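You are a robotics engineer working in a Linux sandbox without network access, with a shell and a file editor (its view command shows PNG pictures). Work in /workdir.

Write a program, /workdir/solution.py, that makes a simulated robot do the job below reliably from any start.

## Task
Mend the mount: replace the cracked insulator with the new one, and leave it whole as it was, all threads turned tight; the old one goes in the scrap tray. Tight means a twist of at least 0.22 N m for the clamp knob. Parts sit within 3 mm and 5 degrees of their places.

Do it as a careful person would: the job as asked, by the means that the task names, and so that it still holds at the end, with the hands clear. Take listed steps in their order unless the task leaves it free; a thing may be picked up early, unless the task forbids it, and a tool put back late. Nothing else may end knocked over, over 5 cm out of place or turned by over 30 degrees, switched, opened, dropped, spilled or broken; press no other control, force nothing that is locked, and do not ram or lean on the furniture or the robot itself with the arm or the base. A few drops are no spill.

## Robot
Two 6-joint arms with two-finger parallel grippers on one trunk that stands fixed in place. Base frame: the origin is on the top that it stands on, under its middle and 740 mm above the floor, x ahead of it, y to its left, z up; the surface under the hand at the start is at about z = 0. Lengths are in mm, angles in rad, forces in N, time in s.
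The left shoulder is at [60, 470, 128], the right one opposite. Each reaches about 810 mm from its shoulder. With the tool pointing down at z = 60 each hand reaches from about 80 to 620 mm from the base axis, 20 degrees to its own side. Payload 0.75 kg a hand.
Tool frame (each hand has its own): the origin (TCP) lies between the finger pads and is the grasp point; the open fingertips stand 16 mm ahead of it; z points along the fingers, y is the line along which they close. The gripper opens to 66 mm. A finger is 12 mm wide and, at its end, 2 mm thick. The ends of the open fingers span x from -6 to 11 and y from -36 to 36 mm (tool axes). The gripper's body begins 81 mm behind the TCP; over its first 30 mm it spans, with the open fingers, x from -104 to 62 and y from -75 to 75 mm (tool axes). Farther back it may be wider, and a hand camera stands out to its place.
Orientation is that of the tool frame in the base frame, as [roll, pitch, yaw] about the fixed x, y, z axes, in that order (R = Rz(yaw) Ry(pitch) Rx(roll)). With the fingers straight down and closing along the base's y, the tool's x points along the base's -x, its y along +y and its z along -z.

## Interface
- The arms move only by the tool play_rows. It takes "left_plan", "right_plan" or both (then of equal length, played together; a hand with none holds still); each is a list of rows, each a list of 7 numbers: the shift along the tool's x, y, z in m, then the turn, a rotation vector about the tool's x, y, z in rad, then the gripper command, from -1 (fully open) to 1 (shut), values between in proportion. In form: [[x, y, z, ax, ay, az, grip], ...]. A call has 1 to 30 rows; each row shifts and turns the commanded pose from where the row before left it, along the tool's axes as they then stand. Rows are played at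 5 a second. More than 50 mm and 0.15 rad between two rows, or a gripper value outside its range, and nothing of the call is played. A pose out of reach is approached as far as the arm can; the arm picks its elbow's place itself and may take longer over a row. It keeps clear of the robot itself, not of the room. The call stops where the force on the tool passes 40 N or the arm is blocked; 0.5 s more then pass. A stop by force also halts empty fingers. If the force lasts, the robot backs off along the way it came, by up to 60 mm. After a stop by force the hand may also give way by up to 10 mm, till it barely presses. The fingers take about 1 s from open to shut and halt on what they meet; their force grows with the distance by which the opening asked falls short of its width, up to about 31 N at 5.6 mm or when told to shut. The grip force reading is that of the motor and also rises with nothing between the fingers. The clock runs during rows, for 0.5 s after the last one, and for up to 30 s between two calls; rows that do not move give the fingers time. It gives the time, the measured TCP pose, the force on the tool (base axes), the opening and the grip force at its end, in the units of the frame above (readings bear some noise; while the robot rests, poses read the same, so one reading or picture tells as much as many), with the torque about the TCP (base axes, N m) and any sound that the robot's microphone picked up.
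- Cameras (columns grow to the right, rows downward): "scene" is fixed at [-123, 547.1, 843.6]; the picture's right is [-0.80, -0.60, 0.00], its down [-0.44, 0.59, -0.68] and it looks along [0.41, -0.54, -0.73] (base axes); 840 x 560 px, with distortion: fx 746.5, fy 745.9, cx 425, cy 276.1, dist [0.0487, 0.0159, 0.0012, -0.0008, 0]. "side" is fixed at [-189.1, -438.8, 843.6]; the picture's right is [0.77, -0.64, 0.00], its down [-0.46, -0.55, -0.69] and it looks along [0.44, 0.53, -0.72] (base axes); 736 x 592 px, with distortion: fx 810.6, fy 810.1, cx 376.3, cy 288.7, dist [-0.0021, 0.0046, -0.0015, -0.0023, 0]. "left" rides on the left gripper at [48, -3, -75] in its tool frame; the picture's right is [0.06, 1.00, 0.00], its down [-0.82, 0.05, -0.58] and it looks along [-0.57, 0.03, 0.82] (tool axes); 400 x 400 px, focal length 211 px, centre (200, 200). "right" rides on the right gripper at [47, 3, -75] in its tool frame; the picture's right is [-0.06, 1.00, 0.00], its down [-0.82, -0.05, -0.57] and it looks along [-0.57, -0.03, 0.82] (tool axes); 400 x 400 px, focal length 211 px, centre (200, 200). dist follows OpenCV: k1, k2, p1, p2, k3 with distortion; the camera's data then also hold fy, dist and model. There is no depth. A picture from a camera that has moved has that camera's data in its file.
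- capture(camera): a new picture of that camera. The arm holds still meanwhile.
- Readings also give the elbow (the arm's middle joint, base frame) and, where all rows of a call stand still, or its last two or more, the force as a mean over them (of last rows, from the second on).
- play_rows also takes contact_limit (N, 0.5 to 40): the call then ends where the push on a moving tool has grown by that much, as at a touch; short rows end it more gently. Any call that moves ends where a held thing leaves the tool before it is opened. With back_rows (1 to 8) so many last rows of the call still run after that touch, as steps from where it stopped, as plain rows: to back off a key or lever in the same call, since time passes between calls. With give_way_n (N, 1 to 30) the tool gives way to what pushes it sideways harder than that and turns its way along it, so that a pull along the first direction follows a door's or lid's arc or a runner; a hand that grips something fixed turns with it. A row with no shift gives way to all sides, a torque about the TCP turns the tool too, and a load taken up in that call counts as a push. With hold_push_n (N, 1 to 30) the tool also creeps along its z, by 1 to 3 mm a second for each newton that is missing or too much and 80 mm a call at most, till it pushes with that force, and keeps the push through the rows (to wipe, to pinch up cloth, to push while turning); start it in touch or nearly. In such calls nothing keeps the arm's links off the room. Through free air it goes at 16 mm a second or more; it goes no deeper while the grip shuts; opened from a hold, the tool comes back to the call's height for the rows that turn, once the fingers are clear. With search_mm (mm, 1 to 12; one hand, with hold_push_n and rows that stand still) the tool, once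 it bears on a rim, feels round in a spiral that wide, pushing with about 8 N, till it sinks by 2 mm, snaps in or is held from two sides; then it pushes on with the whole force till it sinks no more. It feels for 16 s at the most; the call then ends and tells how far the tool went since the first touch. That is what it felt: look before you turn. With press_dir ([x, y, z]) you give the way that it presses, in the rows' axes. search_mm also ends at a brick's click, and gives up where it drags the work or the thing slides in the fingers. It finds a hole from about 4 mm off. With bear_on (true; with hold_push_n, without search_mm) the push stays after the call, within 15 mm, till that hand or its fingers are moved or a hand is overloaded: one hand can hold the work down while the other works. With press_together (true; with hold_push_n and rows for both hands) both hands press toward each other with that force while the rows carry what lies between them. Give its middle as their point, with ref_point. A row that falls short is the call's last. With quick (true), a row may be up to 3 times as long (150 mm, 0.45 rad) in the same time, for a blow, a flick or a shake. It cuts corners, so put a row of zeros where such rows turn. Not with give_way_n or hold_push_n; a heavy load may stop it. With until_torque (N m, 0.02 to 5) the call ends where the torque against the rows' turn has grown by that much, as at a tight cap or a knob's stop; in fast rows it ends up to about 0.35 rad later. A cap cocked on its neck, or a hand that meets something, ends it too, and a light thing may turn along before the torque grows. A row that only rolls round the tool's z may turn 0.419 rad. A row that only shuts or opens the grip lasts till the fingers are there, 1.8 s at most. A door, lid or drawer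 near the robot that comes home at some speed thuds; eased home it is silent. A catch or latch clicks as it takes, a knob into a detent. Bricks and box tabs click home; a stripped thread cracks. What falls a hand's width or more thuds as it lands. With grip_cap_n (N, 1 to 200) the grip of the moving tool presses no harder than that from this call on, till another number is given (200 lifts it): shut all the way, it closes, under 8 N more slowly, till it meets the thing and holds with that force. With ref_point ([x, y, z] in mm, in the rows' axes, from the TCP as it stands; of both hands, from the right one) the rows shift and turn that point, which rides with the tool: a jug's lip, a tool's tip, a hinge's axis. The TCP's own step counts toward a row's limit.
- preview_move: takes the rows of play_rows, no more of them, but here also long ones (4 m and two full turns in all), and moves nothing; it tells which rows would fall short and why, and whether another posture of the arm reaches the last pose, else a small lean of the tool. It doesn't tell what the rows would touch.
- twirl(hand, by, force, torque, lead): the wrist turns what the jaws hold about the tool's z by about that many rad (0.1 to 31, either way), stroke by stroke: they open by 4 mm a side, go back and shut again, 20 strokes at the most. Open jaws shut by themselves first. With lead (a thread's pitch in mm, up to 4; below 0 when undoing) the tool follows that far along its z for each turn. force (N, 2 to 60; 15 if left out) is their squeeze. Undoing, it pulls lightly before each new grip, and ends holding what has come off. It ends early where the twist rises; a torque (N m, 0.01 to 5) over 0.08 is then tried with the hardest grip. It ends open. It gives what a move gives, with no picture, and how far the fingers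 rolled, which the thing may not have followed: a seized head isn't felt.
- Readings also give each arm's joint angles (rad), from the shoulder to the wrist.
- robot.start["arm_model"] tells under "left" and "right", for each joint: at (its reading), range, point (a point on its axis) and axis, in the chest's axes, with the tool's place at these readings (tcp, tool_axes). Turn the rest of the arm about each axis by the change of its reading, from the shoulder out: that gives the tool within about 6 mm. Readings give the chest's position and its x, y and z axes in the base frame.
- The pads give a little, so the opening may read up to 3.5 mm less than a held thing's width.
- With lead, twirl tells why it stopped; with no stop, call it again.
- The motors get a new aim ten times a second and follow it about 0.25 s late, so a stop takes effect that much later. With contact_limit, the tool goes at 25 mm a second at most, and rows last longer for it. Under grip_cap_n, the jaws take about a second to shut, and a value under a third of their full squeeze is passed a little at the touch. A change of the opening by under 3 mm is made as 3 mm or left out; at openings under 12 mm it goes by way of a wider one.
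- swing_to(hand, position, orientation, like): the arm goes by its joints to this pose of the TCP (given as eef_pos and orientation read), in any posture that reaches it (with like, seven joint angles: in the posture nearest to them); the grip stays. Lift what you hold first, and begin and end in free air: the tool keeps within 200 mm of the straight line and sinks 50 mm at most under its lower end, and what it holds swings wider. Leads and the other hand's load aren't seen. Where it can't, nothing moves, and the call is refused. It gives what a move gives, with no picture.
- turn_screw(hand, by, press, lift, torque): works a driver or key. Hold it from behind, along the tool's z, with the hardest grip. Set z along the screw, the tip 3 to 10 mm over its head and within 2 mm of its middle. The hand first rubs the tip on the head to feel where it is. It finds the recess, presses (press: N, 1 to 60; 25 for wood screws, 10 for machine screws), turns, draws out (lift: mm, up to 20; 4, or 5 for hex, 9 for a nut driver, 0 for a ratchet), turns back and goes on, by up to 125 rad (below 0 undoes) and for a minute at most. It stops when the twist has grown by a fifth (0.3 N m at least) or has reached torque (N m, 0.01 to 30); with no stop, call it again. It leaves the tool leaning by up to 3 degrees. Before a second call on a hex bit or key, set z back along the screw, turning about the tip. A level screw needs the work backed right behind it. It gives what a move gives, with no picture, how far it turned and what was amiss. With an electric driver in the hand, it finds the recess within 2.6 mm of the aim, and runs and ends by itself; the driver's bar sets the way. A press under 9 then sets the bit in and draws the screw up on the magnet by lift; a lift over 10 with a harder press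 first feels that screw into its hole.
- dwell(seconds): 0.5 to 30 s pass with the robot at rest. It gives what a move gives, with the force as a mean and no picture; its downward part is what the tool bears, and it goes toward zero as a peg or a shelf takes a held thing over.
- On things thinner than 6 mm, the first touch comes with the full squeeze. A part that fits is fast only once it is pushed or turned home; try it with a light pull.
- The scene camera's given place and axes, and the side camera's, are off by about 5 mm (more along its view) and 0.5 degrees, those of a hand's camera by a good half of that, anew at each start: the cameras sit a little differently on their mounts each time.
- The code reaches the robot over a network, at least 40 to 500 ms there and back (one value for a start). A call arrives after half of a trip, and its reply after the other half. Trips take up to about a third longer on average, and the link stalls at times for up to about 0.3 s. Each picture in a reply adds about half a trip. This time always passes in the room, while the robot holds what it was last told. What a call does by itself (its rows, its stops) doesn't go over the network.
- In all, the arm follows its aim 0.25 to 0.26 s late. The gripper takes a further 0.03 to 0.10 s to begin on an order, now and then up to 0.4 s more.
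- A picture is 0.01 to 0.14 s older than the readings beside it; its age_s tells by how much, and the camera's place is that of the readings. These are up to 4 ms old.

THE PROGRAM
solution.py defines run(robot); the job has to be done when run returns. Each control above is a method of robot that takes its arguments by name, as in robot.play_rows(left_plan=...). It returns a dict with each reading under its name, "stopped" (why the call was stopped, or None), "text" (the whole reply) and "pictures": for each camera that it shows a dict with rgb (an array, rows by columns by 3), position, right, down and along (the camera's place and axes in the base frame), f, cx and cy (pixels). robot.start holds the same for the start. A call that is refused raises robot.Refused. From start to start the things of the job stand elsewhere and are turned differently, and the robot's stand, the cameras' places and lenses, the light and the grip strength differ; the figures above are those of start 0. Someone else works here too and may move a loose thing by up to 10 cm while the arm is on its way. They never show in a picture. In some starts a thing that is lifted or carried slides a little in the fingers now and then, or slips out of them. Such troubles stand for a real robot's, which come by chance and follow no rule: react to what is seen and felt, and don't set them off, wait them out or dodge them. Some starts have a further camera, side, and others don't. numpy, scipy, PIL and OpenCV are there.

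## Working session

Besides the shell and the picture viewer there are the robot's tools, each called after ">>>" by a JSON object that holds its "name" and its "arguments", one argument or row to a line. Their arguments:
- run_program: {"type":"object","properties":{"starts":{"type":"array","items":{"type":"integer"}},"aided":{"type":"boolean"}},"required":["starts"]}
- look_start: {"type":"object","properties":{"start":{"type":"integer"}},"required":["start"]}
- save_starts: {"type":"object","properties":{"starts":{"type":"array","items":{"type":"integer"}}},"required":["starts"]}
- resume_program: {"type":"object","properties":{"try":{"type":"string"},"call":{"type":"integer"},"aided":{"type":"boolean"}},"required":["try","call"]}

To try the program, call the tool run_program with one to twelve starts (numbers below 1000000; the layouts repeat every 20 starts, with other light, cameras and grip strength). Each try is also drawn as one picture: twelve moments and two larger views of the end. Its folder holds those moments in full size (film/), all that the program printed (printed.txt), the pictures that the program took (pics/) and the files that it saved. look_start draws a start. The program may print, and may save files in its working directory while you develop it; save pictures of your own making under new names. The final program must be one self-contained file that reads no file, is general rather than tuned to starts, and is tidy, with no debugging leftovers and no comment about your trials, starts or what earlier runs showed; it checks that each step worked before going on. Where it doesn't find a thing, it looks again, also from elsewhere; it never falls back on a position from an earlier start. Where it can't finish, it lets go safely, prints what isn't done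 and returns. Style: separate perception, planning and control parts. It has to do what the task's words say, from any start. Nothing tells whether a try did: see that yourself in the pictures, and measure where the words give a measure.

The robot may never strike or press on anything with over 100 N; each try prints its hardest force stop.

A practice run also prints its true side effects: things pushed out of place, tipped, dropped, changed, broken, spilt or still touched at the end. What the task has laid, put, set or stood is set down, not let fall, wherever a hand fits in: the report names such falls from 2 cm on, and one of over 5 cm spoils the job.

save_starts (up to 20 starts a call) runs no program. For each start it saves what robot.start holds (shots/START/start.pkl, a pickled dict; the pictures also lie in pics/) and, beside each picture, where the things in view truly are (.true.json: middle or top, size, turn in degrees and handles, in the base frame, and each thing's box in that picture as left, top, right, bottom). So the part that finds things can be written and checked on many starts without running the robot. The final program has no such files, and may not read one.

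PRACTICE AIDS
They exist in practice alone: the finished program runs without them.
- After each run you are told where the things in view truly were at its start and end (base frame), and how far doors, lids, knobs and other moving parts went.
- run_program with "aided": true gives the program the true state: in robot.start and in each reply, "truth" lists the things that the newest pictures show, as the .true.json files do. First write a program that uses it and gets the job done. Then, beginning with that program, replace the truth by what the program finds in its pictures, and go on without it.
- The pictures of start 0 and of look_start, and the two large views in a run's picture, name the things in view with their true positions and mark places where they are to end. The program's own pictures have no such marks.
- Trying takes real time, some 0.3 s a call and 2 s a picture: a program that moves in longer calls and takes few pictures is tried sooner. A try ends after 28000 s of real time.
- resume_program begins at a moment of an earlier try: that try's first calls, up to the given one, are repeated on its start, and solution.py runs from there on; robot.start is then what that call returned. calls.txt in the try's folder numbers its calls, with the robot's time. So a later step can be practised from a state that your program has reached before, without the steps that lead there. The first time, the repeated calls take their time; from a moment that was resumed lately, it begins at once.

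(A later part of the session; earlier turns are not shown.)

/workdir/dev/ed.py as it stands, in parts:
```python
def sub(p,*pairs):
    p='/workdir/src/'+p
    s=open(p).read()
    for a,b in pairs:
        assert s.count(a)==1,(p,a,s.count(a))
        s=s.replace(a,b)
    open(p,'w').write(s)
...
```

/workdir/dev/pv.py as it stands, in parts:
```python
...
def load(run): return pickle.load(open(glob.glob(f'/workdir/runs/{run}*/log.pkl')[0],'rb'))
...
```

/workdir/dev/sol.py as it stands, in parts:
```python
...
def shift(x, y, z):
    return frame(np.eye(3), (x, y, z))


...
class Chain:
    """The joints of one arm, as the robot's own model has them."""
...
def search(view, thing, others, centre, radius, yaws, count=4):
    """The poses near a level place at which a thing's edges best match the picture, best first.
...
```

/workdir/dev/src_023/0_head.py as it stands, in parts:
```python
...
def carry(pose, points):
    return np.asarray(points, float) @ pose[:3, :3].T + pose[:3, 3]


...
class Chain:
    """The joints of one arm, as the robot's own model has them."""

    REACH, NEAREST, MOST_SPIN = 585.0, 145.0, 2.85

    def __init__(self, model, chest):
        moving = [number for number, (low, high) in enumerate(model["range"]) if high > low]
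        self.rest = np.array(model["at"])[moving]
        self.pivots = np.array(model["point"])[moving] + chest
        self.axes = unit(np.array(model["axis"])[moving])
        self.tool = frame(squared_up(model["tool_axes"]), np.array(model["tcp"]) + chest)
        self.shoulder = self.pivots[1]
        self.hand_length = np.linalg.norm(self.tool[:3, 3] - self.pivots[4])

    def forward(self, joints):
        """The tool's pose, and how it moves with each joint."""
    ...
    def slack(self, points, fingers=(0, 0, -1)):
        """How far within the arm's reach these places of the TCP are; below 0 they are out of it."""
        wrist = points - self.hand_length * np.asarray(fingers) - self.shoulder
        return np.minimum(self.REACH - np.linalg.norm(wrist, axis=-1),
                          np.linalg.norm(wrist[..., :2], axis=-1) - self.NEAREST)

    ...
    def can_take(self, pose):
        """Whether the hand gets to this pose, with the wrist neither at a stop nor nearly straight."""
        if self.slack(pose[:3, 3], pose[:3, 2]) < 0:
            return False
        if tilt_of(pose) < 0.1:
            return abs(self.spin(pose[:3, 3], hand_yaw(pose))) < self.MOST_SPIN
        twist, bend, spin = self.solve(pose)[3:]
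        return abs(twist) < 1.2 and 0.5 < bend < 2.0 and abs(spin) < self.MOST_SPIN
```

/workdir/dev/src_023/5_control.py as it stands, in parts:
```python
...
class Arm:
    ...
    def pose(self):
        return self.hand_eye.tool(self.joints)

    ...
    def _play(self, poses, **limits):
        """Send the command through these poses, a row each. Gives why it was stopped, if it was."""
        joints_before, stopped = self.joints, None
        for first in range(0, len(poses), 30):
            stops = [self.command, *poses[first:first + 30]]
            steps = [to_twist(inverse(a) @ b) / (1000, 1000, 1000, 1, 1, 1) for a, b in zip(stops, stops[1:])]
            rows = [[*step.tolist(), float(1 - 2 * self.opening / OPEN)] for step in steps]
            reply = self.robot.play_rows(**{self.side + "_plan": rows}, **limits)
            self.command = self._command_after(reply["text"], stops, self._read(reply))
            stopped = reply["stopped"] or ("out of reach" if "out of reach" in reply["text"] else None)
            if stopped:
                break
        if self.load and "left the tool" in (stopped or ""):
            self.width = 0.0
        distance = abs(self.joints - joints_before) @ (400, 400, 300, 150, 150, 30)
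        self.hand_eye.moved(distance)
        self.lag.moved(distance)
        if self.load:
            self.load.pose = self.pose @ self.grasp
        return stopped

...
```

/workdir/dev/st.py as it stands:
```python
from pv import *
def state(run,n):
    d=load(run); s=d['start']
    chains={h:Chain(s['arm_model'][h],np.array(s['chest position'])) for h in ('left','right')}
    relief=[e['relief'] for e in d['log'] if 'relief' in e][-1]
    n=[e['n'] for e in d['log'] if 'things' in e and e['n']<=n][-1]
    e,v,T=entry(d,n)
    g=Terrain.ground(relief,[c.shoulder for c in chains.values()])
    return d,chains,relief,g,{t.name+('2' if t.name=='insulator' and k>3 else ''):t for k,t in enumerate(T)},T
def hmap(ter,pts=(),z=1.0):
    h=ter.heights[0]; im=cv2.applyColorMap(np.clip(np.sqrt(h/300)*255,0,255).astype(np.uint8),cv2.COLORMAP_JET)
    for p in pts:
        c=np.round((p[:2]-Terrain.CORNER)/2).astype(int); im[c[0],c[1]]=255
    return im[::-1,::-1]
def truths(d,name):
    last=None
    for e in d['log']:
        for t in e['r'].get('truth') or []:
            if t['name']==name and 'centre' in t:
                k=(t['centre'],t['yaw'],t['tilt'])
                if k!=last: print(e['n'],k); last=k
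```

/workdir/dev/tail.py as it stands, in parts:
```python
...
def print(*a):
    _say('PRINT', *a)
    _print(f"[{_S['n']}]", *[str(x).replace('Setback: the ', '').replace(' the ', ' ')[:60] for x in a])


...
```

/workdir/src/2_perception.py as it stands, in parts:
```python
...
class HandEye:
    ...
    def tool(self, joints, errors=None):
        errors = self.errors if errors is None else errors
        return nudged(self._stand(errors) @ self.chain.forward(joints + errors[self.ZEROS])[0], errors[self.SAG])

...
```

```bash
cd /workdir/dev; cat > an14.py <<'E'
import pickle,sys
import numpy as np
from sol import *
d=pickle.load(open('../runs/026_start3/prev.pkl','rb'))
out=d['out']; s=d['start']
C={h:Chain(s['arm_model'][h],np.array(s['chest position'])) for h in ('left','right')}
rows=[]
for side,hand,j,t in out:
    c=C[side]
    bad=bool(re.search(r"row 6: the arm would meet",t))
    other=('fall short' in t) and not bad
    if other: continue
    wrist=hand[:3,3]-c.hand_length*hand[:3,2]-c.shoulder
    r=np.linalg.norm((hand[:3,3]-c.shoulder)[:2])
    f=[bad,j[2],r,np.linalg.norm(wrist[:2]),hand[2,3]]
    for back in (0,50,100,150):
        p=hand[:3,3]-back*hand[:3,2]-c.shoulder
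        f+=[np.linalg.norm(p),np.linalg.norm(p[:2])]
    m=re.search(r"row 6: the arm would meet the robot's body; short by ([\d.]+)",t)
    f.append(float(m[1]) if m else 0)
    rows.append(f)
R=np.array(rows,float)
b=R[:,0]>0
names='elbow r wr z d0 r0 d50 r50 d100 r100 d150 r150'.split()
for k,n in enumerate(names,1):
    th=np.percentile(R[b,k],[90,97,100] if n!='elbow' else [10,3,0])
    print(n,th.round(2),[int(((R[~b,k]<=t) if n!='elbow' else (R[~b,k]>=t)).sum()) for t in th])
for z in (22,43,90,130):
    m=R[:,4]==z
    for k in (5,7,9,11):
        x=R[:,k+1]
        print(z,names[k],'bad max',x[m&b].max().round() if (m&b).any() else None,np.percentile(x[m&b],95).round() if (m&b).any() else None,'good min',np.percentile(x[m&~b],[0,2,5]).round())
im=np.full((800,800,3),255,np.uint8)
for row in R:
    cv2.circle(im,(int(row[10]*2.5),800-int(row[4]*5+np.random.uniform(0,60))),3,(0,0,255) if row[0] else (0,160,0),-1)
cv2.imwrite('/workdir/v/m.png',im)
E
python an14.py 2>&1 | tail -40
```

```text
elbow [2.46 2.42 2.32] [403, 473, 666]
r [186.04 202.71 241.1 ] [282, 407, 712]
wr [236.66 257.52 274.93] [526, 636, 727]
z [90. 90. 90.] [625, 625, 625]
d0 [212.57 222.51 263.41] [401, 477, 827]
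r0 [186.04 202.71 241.1 ] [282, 407, 712]
d50 [184.01 197.37 249.44] [217, 317, 728]
r50 [174.51 188.16 239.2 ] [186, 281, 677]
d100 [185.24 201.5  245.06] [193, 313, 629]
r100 [183.2  199.88 242.49] [232, 361, 661]
d150 [216.45 236.05 258.53] [306, 427, 594]
r150 [206.33 228.6  250.77] [387, 520, 656]
22 r0 bad max 241.0 199.0 good min [132. 145. 160.]
22 r50 bad max 239.0 181.0 good min [150. 165. 171.]
22 r100 bad max 242.0 186.0 good min [159. 164. 169.]
22 r150 bad max 251.0 207.0 good min [144. 161. 171.]
43 r0 bad max 207.0 188.0 good min [131. 146. 162.]
43 r50 bad max 216.0 177.0 good min [141. 156. 174.]
43 r100 bad max 229.0 197.0 good min [138. 157. 171.]
43 r150 bad max 243.0 224.0 good min [125. 155. 162.]
90 r0 bad max 224.0 158.0 good min [135. 148. 153.]
90 r50 bad max 207.0 174.0 good min [133. 141. 156.]
90 r100 bad max 220.0 193.0 good min [124. 132. 148.]
90 r150 bad max 242.0 216.0 good min [107. 124. 135.]
130 r0 bad max None None good min [ 91. 109. 117.]
130 r50 bad max None None good min [ 91. 111. 121.]
130 r100 bad max None None good min [ 91. 111. 120.]
130 r150 bad max None None good min [ 91. 104. 120.]
```

```bash
cd /workdir/dev; cat > an14.py <<'E'
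import pickle,sys
import numpy as np
from sol import *
from scipy.optimize import differential_evolution
d=pickle.load(open('../runs/026_start3/prev.pkl','rb'))
out=d['out']; s=d['start']
C={h:Chain(s['arm_model'][h],np.array(s['chest position'])) for h in ('left','right')}
H=[];B=[];S=[]
for side,hand,j,t in out:
    c=C[side]
    bad=bool(re.search(r"row 6: the arm would meet",t))
    if ('fall short' in t) and not bad: continue
    H.append(shift(-c.shoulder[0],-c.shoulder[1],0)@hand);B.append(bad);S.append(side)
H=np.array(H);B=np.array(B)
# hand as points along its axis and x-offset; obstacle as vertical capsule
def clear(p):
    top,b1,b2,x2,dr=p
    res=[]
    for back,x,extra in ((b1,0,0),(b2,x2,dr)):
        q=H[:,:3,3]-back*H[:,:3,2]+x*H[:,:3,0]
        res.append(np.hypot(np.hypot(q[:,0],q[:,1]),np.maximum(0,q[:,2]-top))-extra)
    return np.min(res,0)
def cost(p):
    c=clear(p); t=np.percentile(c[B],96)
    return (c[~B]<=t).sum()
r=differential_evolution(cost,[(-50,200),(0,150),(0,150),(-100,100),(-60,60)],seed=1,maxiter=60,tol=0)
print(r.x.round(),r.fun); c=clear(r.x); print(np.percentile(c[B],[50,90,96,98,100]).round(),np.percentile(c[~B],[0,1,3,5,10]).round())
for i in np.argsort(-c*B)[:12]: print(S[i],c[i].round(),H[i][:3,3].round(),H[i][:3,2].round(2),H[i][:3,0].round(2))
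for top in (60,80,100,120,140):
  for back in (40,60,80):
    c=clear((top,back,back,0,0)); t=np.percentile(c[B],[90,96]); print(top,back,t.round(),[(c[~B]<=x).sum() for x in t])
E
python an14.py 2>&1 | tail -40
```

```text
[ 30.  33. 102.  -1.  22.] 63.0
[160. 175. 177. 196. 229.] [147. 160. 167. 172. 182.]
left 229.0 [-168. -173.   22.] [ 0.44 -0.55 -0.71] [ 0.44 -0.55  0.71]
right 216.0 [-156.  133.   43.] [ 0.44  0.23 -0.87] [0.77 0.4  0.5 ]
left 213.0 [-105. -198.   90.] [ 0.35 -0.62 -0.71] [ 0.35 -0.62  0.71]
left 212.0 [-143. -107.   90.] [ 0.5  -0.01 -0.87] [ 0.87 -0.02  0.5 ]
left 193.0 [-120. -100.   90.] [ 0.48  0.15 -0.87] [0.83 0.25 0.5 ]
left 184.0 [ 92. 109.  90.] [-0.67 -0.23 -0.71] [-0.67 -0.23  0.71]
left 179.0 [107. 108.  90.] [-0.4   0.29 -0.87] [ 0.7  -0.51 -0.5 ]
left 177.0 [154. 106.  43.] [-0.07  0.49 -0.87] [ 0.13 -0.86 -0.5 ]
right 177.0 [102. 109.  90.] [ 0.3  -0.4  -0.87] [ 0.52 -0.69  0.5 ]
right 177.0 [147. -95.  22.] [-0. -0. -1.] [ 0.39  0.92 -0.  ]
left 177.0 [105. 103.  90.] [ 0.22 -0.44 -0.87] [-0.39  0.77 -0.5 ]
right 177.0 [-14. 207.  43.] [ 0.57  0.41 -0.71] [0.57 0.41 0.71]
60 40 [175. 187.] [np.int64(100), np.int64(187)]
60 60 [179. 187.] [np.int64(73), np.int64(128)]
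60 80 [190. 195.] [np.int64(91), np.int64(136)]
80 40 [175. 184.] [np.int64(142), np.int64(201)]
80 60 [176. 186.] [np.int64(104), np.int64(178)]
80 80 [182. 190.] [np.int64(104), np.int64(163)]
100 40 [175. 183.] [np.int64(163), np.int64(219)]
100 60 [175. 184.] [np.int64(142), np.int64(195)]
100 80 [180. 189.] [np.int64(136), np.int64(204)]
120 40 [175. 183.] [np.int64(173), np.int64(232)]
120 60 [175. 182.] [np.int64(158), np.int64(213)]
120 80 [178. 189.] [np.int64(161), np.int64(238)]
140 40 [175. 183.] [np.int64(185), np.int64(238)]
140 60 [175. 182.] [np.int64(177), np.int64(222)]
140 80 [177. 189.] [np.int64(183), np.int64(258)]
```

```bash
cd /workdir/dev; cat > an14.py <<'E'
import pickle,sys
import numpy as np
from sol import *
from scipy.optimize import differential_evolution
d=pickle.load(open('../runs/026_start3/prev.pkl','rb'))
out=d['out']; s=d['start']
C={h:Chain(s['arm_model'][h],np.array(s['chest position'])) for h in ('left','right')}
H=[];B=[];S=[];SH=[]
for side,hand,j,t in out:
    c=C[side]
    bad=bool(re.search(r"row 6: the arm would meet",t))
    if ('fall short' in t) and not bad: continue
    if hand[0,3]<-10: continue
    m=re.search(r"row 6: the arm would meet the robot's body; short by ([\d.]+)",t)
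    H.append(shift(-c.shoulder[0],-c.shoulder[1],0)@hand);B.append(bad);S.append(side);SH.append(float(m[1]) if m else 0)
H=np.array(H);B=np.array(B);SH=np.array(SH)
print(len(B),B.sum())
def clear(p):
    top,cx=p[:2]
    res=[]
    for back,x,y,extra in np.reshape(p[2:],(-1,4)):
      for sg in (1,-1):
        q=H[:,:3,3]-back*H[:,:3,2]+x*H[:,:3,0]+sg*y*H[:,:3,1]
        res.append(np.hypot(np.hypot(q[:,0]-cx,q[:,1]),np.maximum(0,q[:,2]-top))-extra)
    return np.min(res,0)
def cost(p):
    c=clear(p)
    return np.logaddexp(0,np.where(B,c,-c)/2).sum()
for n in (1,2,3):
    r=differential_evolution(cost,[(-50,200),(-30,30)]+[(0,170),(-100,100),(0,80),(60,220)]*n,seed=1,maxiter=150,tol=1e-3,popsize=10)
    c=clear(r.x)
    print(r.x.round(),r.fun,'missed',(B&(c>0)).sum(),'false',(~B&(c<0)).sum(), np.percentile(c[B],[90,96,98,100]).round(),np.percentile(c[~B],[0,1,3,5,10]).round())
E
python an14.py 2>&1 | tail -40
```

```text
978 170
[ 31.   2.  41.  -1.  24. 160.] 181.92956169407148 missed 25 false 23 [ 2.  6. 15. 34.] [-20.  -6.   1.   3.   9.]
[ 17.   0.   6.   1.  37. 139.  99.  -4.  22. 182.] 101.36221157235016 missed 19 false 17 [ 0.  5.  7. 13.] [-12.  -3.   1.   4.   9.]
[ 18.  -2. 124. -71.  17. 148.   3.  -1.  36. 138.  74.   3.  32. 166.] 83.50044562572714 missed 17 false 14 [-0.  4.  5. 13.] [-9. -1.  2.  4. 10.]
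```

```bash
cd /workdir/dev; rm -rf src_025; cp -r ../src src_025; python - <<'E'
from ed import *
# D: the arm's own stand
sub('0_head.py',
("""    REACH, NEAREST, MOST_SPIN = 585.0, 145.0, 2.85
""","""    REACH, NEAREST, MOST_SPIN = 585.0, 145.0, 2.85
    # Points of the hand, and how far the robot keeps each from the foot of the arm's stand.
    GUARDED = np.array([(0, 37, -6), (0, -37, -6), (0, 22, -99), (0, -22, -99)])
    KEPT_OFF = np.array([139.0, 139.0, 182.0, 182.0])
"""),
("""        self.hand_length = np.linalg.norm(self.tool[:3, 3] - self.pivots[4])
""","""        self.hand_length = np.linalg.norm(self.tool[:3, 3] - self.pivots[4])
        self.foot, self.caution = np.r_[self.shoulder[:2], 17], 4.0
"""),
('''        """Whether the hand gets to this pose, with the wrist neither at a stop nor nearly straight."""
        if self.slack(pose[:3, 3], pose[:3, 2]) < 0:
''','''        """Whether the hand gets to this pose, off the stand, with the wrist neither at a stop nor nearly straight."""
        clearance = np.linalg.norm(carry(pose, self.GUARDED) - self.foot, axis=1) - self.KEPT_OFF
        if self.slack(pose[:3, 3], pose[:3, 2]) < 0 or clearance.min() < self.caution:
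'''))
sub('5_control.py',
("""            if stopped:
                break
        if self.load and""","""            self.chain.caution += 5 * ("meet the robot's body" in reply["text"])
            if stopped:
                break
        if self.load and"""))
E
grep -n "robot's body" ../runs/025_start50/trace.txt | head -3 | cut -c1-420; grep -n "def search" -A48 ../src/2_perception.py; grep -n "def judge" -A25 ../src/2_perception.py
```

```text
233:def search(view, thing, others, centre, radius, yaws, count=4):
234-    """The poses near a level place at which a thing's edges best match the picture, best first.
235-
236-    The thing's pose tells how it rests and how high, with its middle over the origin.
237-    """
238-    spacing = max(2.0, 2.5 * np.linalg.norm(np.r_[centre, 0] - view.eye) / view.focal[0])
239-    offsets = sheet((-radius, radius), (-radius, radius), 0, spacing)
240-    places = np.r_[centre, 0] + offsets[np.linalg.norm(offsets, axis=1) <= radius]
241-    middles = places + thing.middle()
242-    pixels = view.project(middles)
243-    coloured = resembles(view.tint, thing.shape.solids[0].stuff) & (view.open > 0)
244-    gaps = nearest(cv2.distanceTransform((~coloured).astype(np.uint8), cv2.DIST_L2, 3), pixels)
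245-    half_width = 0.5 * thing.shape.size[0] * view.focal[0] / np.linalg.norm(middles - view.eye, axis=1)
246-    taken = [np.linalg.norm(middles - other.middle(), axis=1) < 25 for other in others if other.shape.is_round]
247-    places = places[view.shows(pixels) & (gaps < half_width) & ~np.any(taken, axis=0)]
248-    if not len(places):
249-        return []
250-    tint = cv2.GaussianBlur(view.tint, (0, 0), 1.0)
251-    patches = np.unique(np.round((places[:, :2] - centre) / 50), axis=0, return_inverse=True)[1].ravel()
252-    found = []
253-    for yaw in yaws:
254-        turned = turn(0, 0, yaw) @ thing.pose
255-        for patch in range(patches.max() + 1):
256-            here = places[patches == patch]
257-            trial = thing.at(shift(*here[np.linalg.norm(here - here.mean(0), axis=1).argmin()]) @ turned)
258-            points, _, normals, changes = predict_edges(view, trial, others)
259-            if len(points) < 12:
260-                continue
261-            some = np.linspace(0, len(points) - 1, min(len(points), 60)).astype(int)
262-            pixels = view.project(carry(turned, points[some]) + here[:, None])
263-            difference = sample(tint, pixels + 2 * normals[some]) - sample(tint, pixels - 2 * normals[some])
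264-            full = np.maximum(0.04, 0.5 * np.linalg.norm(changes[0, some], axis=1))
265-            scores = (np.clip(edge_strength(difference, changes[:, some]) / full, -0.5, 1) * view.shows(pixels)).sum(1)
266-            found.append((scores.max() / (len(some) + 8), shift(*here[scores.argmax()]) @ turned))
267-    poses = []
268-    for _, pose in sorted(found, key=lambda entry: -entry[0]):
269-        if len(poses) < count and all(apart(pose, other) > 15 for other in poses):
270-            poses.append(pose)
271-    return poses
272-
273-
274-def judge(views, thing, fit, others):
275-    """From 0 to 1, how surely the pictures show the thing at its fitted pose."""
276-    alike, seen = count_colour(views, thing.at(fit.pose), others)
277-    return fit.support * min(1, fit.count / 25) * min(1, 2 * (alike + 1) / (seen + 1))
278-
279-
280-def triangulate(first, second):
281-    """Points of the room that two pictures of a hand camera both show as corners."""
274:def judge(views, thing, fit, others):
275-    """From 0 to 1, how surely the pictures show the thing at its fitted pose."""
276-    alike, seen = count_colour(views, thing.at(fit.pose), others)
277-    return fit.support * min(1, fit.count / 25) * min(1, 2 * (alike + 1) / (seen + 1))
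278-
279-
280-def triangulate(first, second):
281-    """Points of the room that two pictures of a hand camera both show as corners."""
282-    greys = [view.colour.mean(2) for view in (first, second)]
283-    inner = cv2.erode(first.open, np.ones((11, 11), np.uint8))
284-    corners = cv2.goodFeaturesToTrack(greys[0], 500, 0.01, 6, mask=inner)
285-    if corners is None:
286-        return np.zeros((0, 3))
287-    patch = np.mgrid[-5:6, -5:6].reshape(2, -1).T
288-    depths = 1 / np.linspace(1 / 900, 1 / 120, 200)
289-    points = []
290-    for pixels in corners + patch:
291-        rays = np.c_[(pixels - first.centre) / first.focal, np.ones(len(patch))]
292-        tried = carry(first.pose, depths[:, None, None] * rays)
293-        seen = second.project(tried)
294-        own, other = sample(greys[0], pixels[None]), sample(greys[1], seen)
295-        likeness = unit(other - other.mean(1, keepdims=True)) @ unit(own - own.mean())[0] * second.shows(seen).all(1)
296-        best = likeness.argmax()
297-        rivals = likeness[abs(np.arange(len(depths)) - best) > 8]
298-        if likeness[best] > max(0.85, rivals.max() + 0.1) and 0 < best < len(depths) - 1:
299-            points.append(tried[best].mean(0))
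```

```bash
cd /workdir; grep -n "!!" runs/025_start50/trace.txt | head -4 | cut -c1-600; grep -n -E "EXAMINE|GRIP|make_room|shove|PRINT" runs/025_start57/trace.txt | cut -c1-200 | tail -30;  grep -n -E "EXAMINE|PRINT" runs/025_start54/trace.txt | cut -c1-200 | tail -12; grep -n -E "EXAMINE|PRINT" runs/025_start56/trace.txt | cut -c1-200 | tail -12
```

```text
241:[277]     !! stopped in row 5 (left hand): the held thing left the tool; the commanded pose is now the measured one | None | []
287:[304]       !! None | None | []
295:[308]       !! None | None | []
303:[312]       !! None | None | []
242:[260]       EXAMINE new insulator 0.96 (226.6 257.4 -0.7 yaw -0 lean 0.1) middle [226.6 257.3 21.8]  TRUE 226.6 255.5 foot 0.0 tilt 0 yaw -93.0
243:[260]   GRIP None
270:[286]   GRIP None
271:[286]   GRIP None
273:[286]     GRIP None
274:[286]     make_room left feed bar
275:[286]       GRIP None
276:[286]       GRIP (np.int64(36), '(152.8 -51.3 17.5 yaw -95 lean 180.0)')
277:[286]       shove left feed bar (166.7 111.1 18.0 yaw -5 lean 180.0) (163.1 69.2 18.0 yaw -5 lean 180.0)
283:[291] PRINT Setback: the feed bar had to be got free.
304:[305]       EXAMINE feed bar 0.98 (155.8 -18.2 -1.8 yaw -4 lean 0.3) middle [155.8 -18.2 2.2]  TRUE 156.6 -18.7 foot 0.0 tilt 0 yaw -94.0
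305:[305]   GRIP (np.int64(36), '(155.8 -18.2 17.5 yaw 86 lean 180.0)')
306:[305]   GRIP (np.int64(36), '(155.8 -18.2 17.5 yaw -94 lean 180.0)')
308:[305]     GRIP (np.int64(36), '(155.8 -18.2 17.5 yaw -94 lean 180.0)')
315:[311] PRINT Setback: the feed bar leaves the fingers less room than it seemed.
318:[314]   GRIP (np.int64(44), '(150.6 -49.5 17.4 yaw 86 lean 179.9)')
319:[314]   GRIP (np.int64(44), '(150.6 -49.5 17.4 yaw -94 lean 179.9)')
321:[314]     GRIP (np.int64(44), '(150.6 -49.5 17.4 yaw -94 lean 179.9)')
332:[324]       PRINT DROP feed bar row 4
334:[325] PRINT Setback: the feed bar slipped out of the fingers.
355:[339]       EXAMINE feed bar 0.93 (120.2 -18.9 -0.8 yaw 23 lean 0.1) middle [120.2 -18.9 3.2]  TRUE 120.6 -18.8 foot 0.0 tilt 0 yaw -67.0
395:[385]   GRIP None
438:[422]       EXAMINE right knob 0.37 (297.0 72.7 94.0 yaw -171 lean 43.7) middle [294.0 80.4 102.7]  TRUE 111.0 159.1 foot 0.0 tilt 0 yaw 169.0
450:[431]       EXAMINE right knob 0.66 (6.4 -1.1 24.4 yaw -180 lean 179.9) middle [6.4 -1.1 12.4]  TRUE 111.0 159.1 foot 0.0 tilt 0 yaw 169.0
452:[431]     GRIP None
453:[431]     GRIP None
455:[431]       GRIP None
456:[431]       make_room right right knob
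458:[431] PRINT Stopped: the right knob lies where the fingers cannot get at it. Not done: screw the right knob tight; screw the left knob tight; see that the cracked insulator is still in the tray; t
463:[435] PRINT calls 435 cpu 355
56:[ 67]       PRINT DROP right knob row 4
58:[ 68] PRINT Setback: the right knob slipped out of the fingers.
74:[ 79]       EXAMINE right knob 0.93 (122.2 61.3 24.0 yaw -180 lean 180.0) middle [122.2 61.3 12.0]  TRUE 122.9 61.2 foot 0.0 tilt 180 yaw 36.0
177:[214]       PRINT DROP holder row 4
179:[215] PRINT Setback: the holder slipped out of the fingers.
206:[232]       EXAMINE holder 0.44 (335.0 149.0 21.2 yaw -137 lean 179.9) middle [334.9 149.0 10.2]  TRUE 302.3 201.9 foot 0.0 tilt 90 yaw -72.0
216:[239]       EXAMINE holder 0.21 (-132.2 -141.4 22.1 yaw -180 lean 179.9) middle [-132.2 -141.4 11.1]  TRUE 302.3 201.9 foot 0.0 tilt 90 yaw -72.0
245:[257]       EXAMINE holder 0.36 (-22.2 -14.2 -0.5 yaw -89 lean 0.1) middle [-22.2 -14.2 10.5]  TRUE 302.3 201.9 foot 0.0 tilt 90 yaw -72.0
269:[270]       EXAMINE holder 0.45 (318.8 184.3 29.6 yaw -150 lean 145.5) middle [313.4 181.3 20.6]  TRUE 302.3 201.9 foot 0.0 tilt 90 yaw -72.0
283:[278]       EXAMINE holder 0.39 (273.3 97.3 89.5 yaw -125 lean 179.7) middle [273.3 97.3 78.5]  TRUE 302.3 201.9 foot 0.0 tilt 90 yaw -72.0
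296:[284] PRINT Stopped: the holder was not found within reach. Not done: take off the holder; take off the feed bar; scrap the cracked insulator; put on the new insulator; see that the sound insulato
301:[287] PRINT calls 287 cpu 874
57:[ 66]       PRINT DROP right knob row 0
59:[ 67] PRINT Setback: the right knob slipped out of the fingers.
134:[175]       PRINT DROP feed bar row 11
136:[176] PRINT Setback: the feed bar slipped out of the fingers.
152:[186]       EXAMINE feed bar 0.39 (289.6 293.4 -0.1 yaw -1 lean 0.1) middle [289.5 293.4 3.9]  TRUE 277.3 293.2 foot 0.0 tilt 90 yaw -91.0
180:[201]       EXAMINE feed bar 0.30 (290.7 293.1 -0.7 yaw -1 lean 0.1) middle [290.7 293.1 3.3]  TRUE 277.3 293.2 foot 0.0 tilt 90 yaw -91.0
229:[225] PRINT Stopped: the feed bar was not found within reach. Not done: take off the feed bar; scrap the cracked insulator; put on the new insulator; see that the sound insulator is still in place
234:[228] PRINT calls 228 cpu 112
```

```bash
cd /workdir/dev; python - <<'E'
from st import *
d=load('025_start50')
e=[e for e in d['log'] if e['n']==304][0]
print([l for l in e['r']['text'].split('\n') if 'short' in l or 'body' in l], e['r']['stopped'])
d=load('025_start57')
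last=None
for e in d['log']:
    k=sorted((tuple(t['centre']),t['tilt']) for t in e['r'].get('truth') or [] if t['name']=='clamp knob' and 'centre' in t)
    if k and k!=last and not (last and set(k)<=set(last)): print(e['n'],k); last=k
E
sed -n 392,452p ../runs/025_start57/trace.txt | cut -c1-150 | grep -v "look "
```

```text
["left hand out of reach, approached as far as the arm can: row 12 (row 12: the arm would meet the robot's body; short by 7.0 mm and 0.122 rad)"] None
1 [((230.0, -5.0, 94.0), 0), ((230.0, 105.0, 94.0), 0)]
35 [((230.0, -5.0, 95.0), 0), ((230.0, 105.0, 94.0), 0)]
42 [((230.0, -5.0, 97.0), 0), ((230.0, 105.0, 94.0), 0)]
46 [((230.0, -5.0, 98.0), 0), ((230.0, 105.0, 94.0), 0)]
51 [((230.0, -5.0, 99.0), 0), ((230.0, 105.0, 94.0), 0)]
61 [((230.0, -5.0, 100.0), 0), ((230.0, 105.0, 94.0), 0)]
70 [((230.0, -5.0, 102.0), 1), ((230.0, 105.0, 94.0), 0)]
71 [((229.0, -6.0, 107.0), 1), ((230.0, 105.0, 94.0), 0)]
72 [((230.0, -6.0, 110.0), 1), ((230.0, 105.0, 94.0), 0)]
73 [((229.0, -5.0, 134.0), 2), ((230.0, 105.0, 94.0), 0)]
75 [((157.0, 113.0, 12.0), 0), ((230.0, 105.0, 94.0), 0)]
93 [((157.0, 113.0, 12.0), 0), ((230.0, 105.0, 95.0), 0)]
97 [((157.0, 113.0, 12.0), 0), ((230.0, 105.0, 97.0), 0)]
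101 [((157.0, 113.0, 12.0), 0), ((230.0, 105.0, 98.0), 0)]
109 [((157.0, 113.0, 12.0), 0), ((230.0, 105.0, 99.0), 0)]
113 [((157.0, 113.0, 12.0), 0), ((230.0, 105.0, 100.0), 0)]
122 [((157.0, 113.0, 12.0), 0), ((230.0, 105.0, 102.0), 1)]
123 [((157.0, 113.0, 12.0), 0), ((230.0, 105.0, 108.0), 1)]
124 [((157.0, 113.0, 12.0), 0), ((230.0, 105.0, 109.0), 1)]
125 [((157.0, 113.0, 12.0), 0), ((229.0, 104.0, 133.0), 2)]
127 [((108.0, 164.0, 83.0), 1), ((157.0, 113.0, 12.0), 0)]
129 [((109.0, 162.0, 25.0), 1), ((157.0, 113.0, 12.0), 0)]
130 [((108.0, 162.0, 12.0), 0), ((157.0, 113.0, 12.0), 0)]
166 [((81.0, 347.0, 12.0), 180), ((108.0, 162.0, 12.0), 0)]
[385]   on_studs True bar 0.99/135 d 0.4 0.2 0.5 | -0.1 -0.0 -0.1 (233.4 47.6 60.0 yaw 0 lean 0.0)  TRUE 233.4 47.6 foot 60.0 tilt 0 yaw -90.0
[385] put_on holder
[385]   GRIP None
[385]   pick left holder
[385]     travel left (290.3 268.7 67.0 yaw -90 lean 179.7)
[388]     confirm True holder 0.97/166 d 0.4 -1.1 -1.6 | -0.4 0.0 0.1 (290.7 267.6 -1.6 yaw -0 lean 0.4)  TRUE 289.6 266.8 foot 0.0 tilt 0 yaw -90.0
[391]     confirm True holder 0.84/294 d 0.3 1.3 -0.8 | -0.5 0.2 0.1 (291.0 268.9 -0.8 yaw 0 lean 0.6)  TRUE 289.6 266.8 foot 0.0 tilt 0 yaw -90.0
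             holder 0.83/248 d 0.2 -0.5 0.3 | 0.1 0.2 -0.1 grasp 0.3 0.2 17.4 at (290.6 269.6 24.0 yaw 0 lean 0.5) TRUE 289.6 267.8 foot 24.0 tilt 0 y
[395]   travel left (233.1 47.3 137.9 yaw -90 lean 179.5)
           holder 0.78/233 d -0.2 0.1 0.3 | 0.3 0.5 0.0 grasp 0.4 0.0 17.1 at (232.0 48.2 119.8 yaw 1 lean 0.6) TRUE 233.4 47.6 foot 119.0 tilt 1 yaw 
[402]   reach (233.1 47.3 112.6 yaw -90 lean 178.9) n=3 e 0.0 -0.3 -0.5 | 0.0 0.1 0.0 F 1 -1 2 w 41.6
           holder 0.80/217 d 0.1 0.1 0.0 | -0.0 -0.1 -0.1 grasp 0.5 0.1 17.0 at (233.6 47.8 95.7 yaw 0 lean 0.1) TRUE 233.4 46.6 foot 95.0 tilt 1 yaw 
[404]   press (233.1 47.2 101.5 yaw -90 lean 179.1) e -0.3 -0.1 -0.1 | 0.2 -0.0 -0.1 F 1 -1 2 w 41.6
           holder 0.81/241 d -0.0 -0.1 -0.1 | -0.3 0.1 0.0 grasp 0.4 0.1 17.2 at (233.1 47.5 84.7 yaw 0 lean 0.3) TRUE 233.4 46.6 foot 84.0 tilt 1 yaw
[406]   press (233.1 47.2 83.2 yaw -90 lean 179.1) e -0.2 -0.3 2.7 | -0.1 -0.0 -0.2 F 2 -2 12 w 41.6
[410]   on_studs True holder 0.97/136 d 0.4 -1.0 -0.1 | -0.3 0.0 0.1 (233.4 47.6 68.0 yaw 0 lean 0.0)  TRUE 233.4 46.6 foot 68.0 tilt 0 yaw -90.0
[410] screw_on right knob
[410]   find right knob
[410]     travel left (92.2 269.8 160.0 yaw -81 lean 180.0) 10 10
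[412]     confirm True knob 1.00/31 d -0.2 -0.2 0.2 | 0.0 -0.0 -0.0 (110.0 159.5 0.2 yaw -149 lean 0.1)  TRUE 111.0 159.1 foot 0.0 tilt 0 yaw 169.0
[412]     locate right knob
[412]       travel left (122.1 245.7 200.0 yaw -75 lean 180.0) 10 10
[414]       on_studs False knob 0.00/0 d 0.0 0.0 0.0 | 0.0 0.0 0.0 (159.3 110.7 0.0 yaw 180 lean 0.0)  TRUE 111.0 159.1 foot 0.0 tilt 0 yaw 169.0
[414]       spot right knob False (159.3 110.7 0.0 yaw 180 lean 0.0)  TRUE 111.0 159.1 foot 0.0 tilt 0 yaw 169.0
[414]       travel left (78.0 72.1 200.0 yaw 25 lean 180.0) 10 10
[416]       on_studs False knob 0.00/0 d 0.0 0.0 0.0 | 0.0 0.0 0.0 (159.3 110.7 0.0 yaw 180 lean 0.0)  TRUE 111.0 159.1 foot 0.0 tilt 0 yaw 169.0
[416]       spot right knob False (159.3 110.7 0.0 yaw 180 lean 0.0)  TRUE 111.0 159.1 foot 0.0 tilt 0 yaw 169.0
[416]       travel left (298.7 123.9 200.0 yaw -175 lean 180.0) 10 10
[418]       on_studs False knob 0.00/0 d 0.0 0.0 0.0 | 0.0 0.0 0.0 (159.3 110.7 0.0 yaw 180 lean 0.0)  TRUE 111.0 159.1 foot 0.0 tilt 0 yaw 169.0
[418]       spot right knob True (256.1 108.6 78.1 yaw 103 lean 52.1)  TRUE 111.0 159.1 foot 0.0 tilt 0 yaw 169.0
[418]       travel left (197.2 230.1 196.2 yaw -60 lean 180.0) 10 10
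[420]       travel left (159.7 23.0 196.2 yaw 40 lean 180.0) 10 10
[422]       EXAMINE right knob 0.37 (297.0 72.7 94.0 yaw -171 lean 43.7) middle [294.0 80.4 102.7]  TRUE 111.0 159.1 foot 0.0 tilt 0 yaw 169.0
[422]       spot right knob False (159.3 110.7 0.0 yaw 180 lean 0.0)  TRUE 111.0 159.1 foot 0.0 tilt 0 yaw 169.0
[422]       withdraw
[422]         travel left (275.2 469.9 305.0 yaw -0 lean 180.0) 15 15
[425]       on_studs False knob 0.45/10 d -0.2 0.4 1.1 | -0.0 -0.0 -0.0 (159.3 110.7 0.0 yaw 180 lean 0.0)  TRUE 111.0 159.1 foot 0.0 tilt 0 yaw 169.0
[425]       spot right knob False (159.3 110.7 0.0 yaw 180 lean 0.0)  TRUE 111.0 159.1 foot 0.0 tilt 0 yaw 169.0
[425]       on_studs False knob 0.23/7 d -0.4 0.1 -9.2 | 0.0 -0.0 -0.0 (159.3 110.7 0.0 yaw 180 lean 0.0)  TRUE 111.0 159.1 foot 0.0 tilt 0 yaw 169.0
[425]       spot right knob True (36.7 -6.6 7.9 yaw -106 lean 52.1)  TRUE 111.0 159.1 foot 0.0 tilt 0 yaw 169.0
[425]       travel right (35.4 -115.7 160.0 yaw 94 lean 180.0) 10 10
[427]       travel right (136.2 23.1 160.0 yaw -166 lean 180.0) 10 10
[431]       EXAMINE right knob 0.66 (6.4 -1.1 24.4 yaw -180 lean 179.9) middle [6.4 -1.1 12.4]  TRUE 111.0 159.1 foot 0.0 tilt 0 yaw 169.0
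[431]   start_thread right knob
[431]     GRIP None
```

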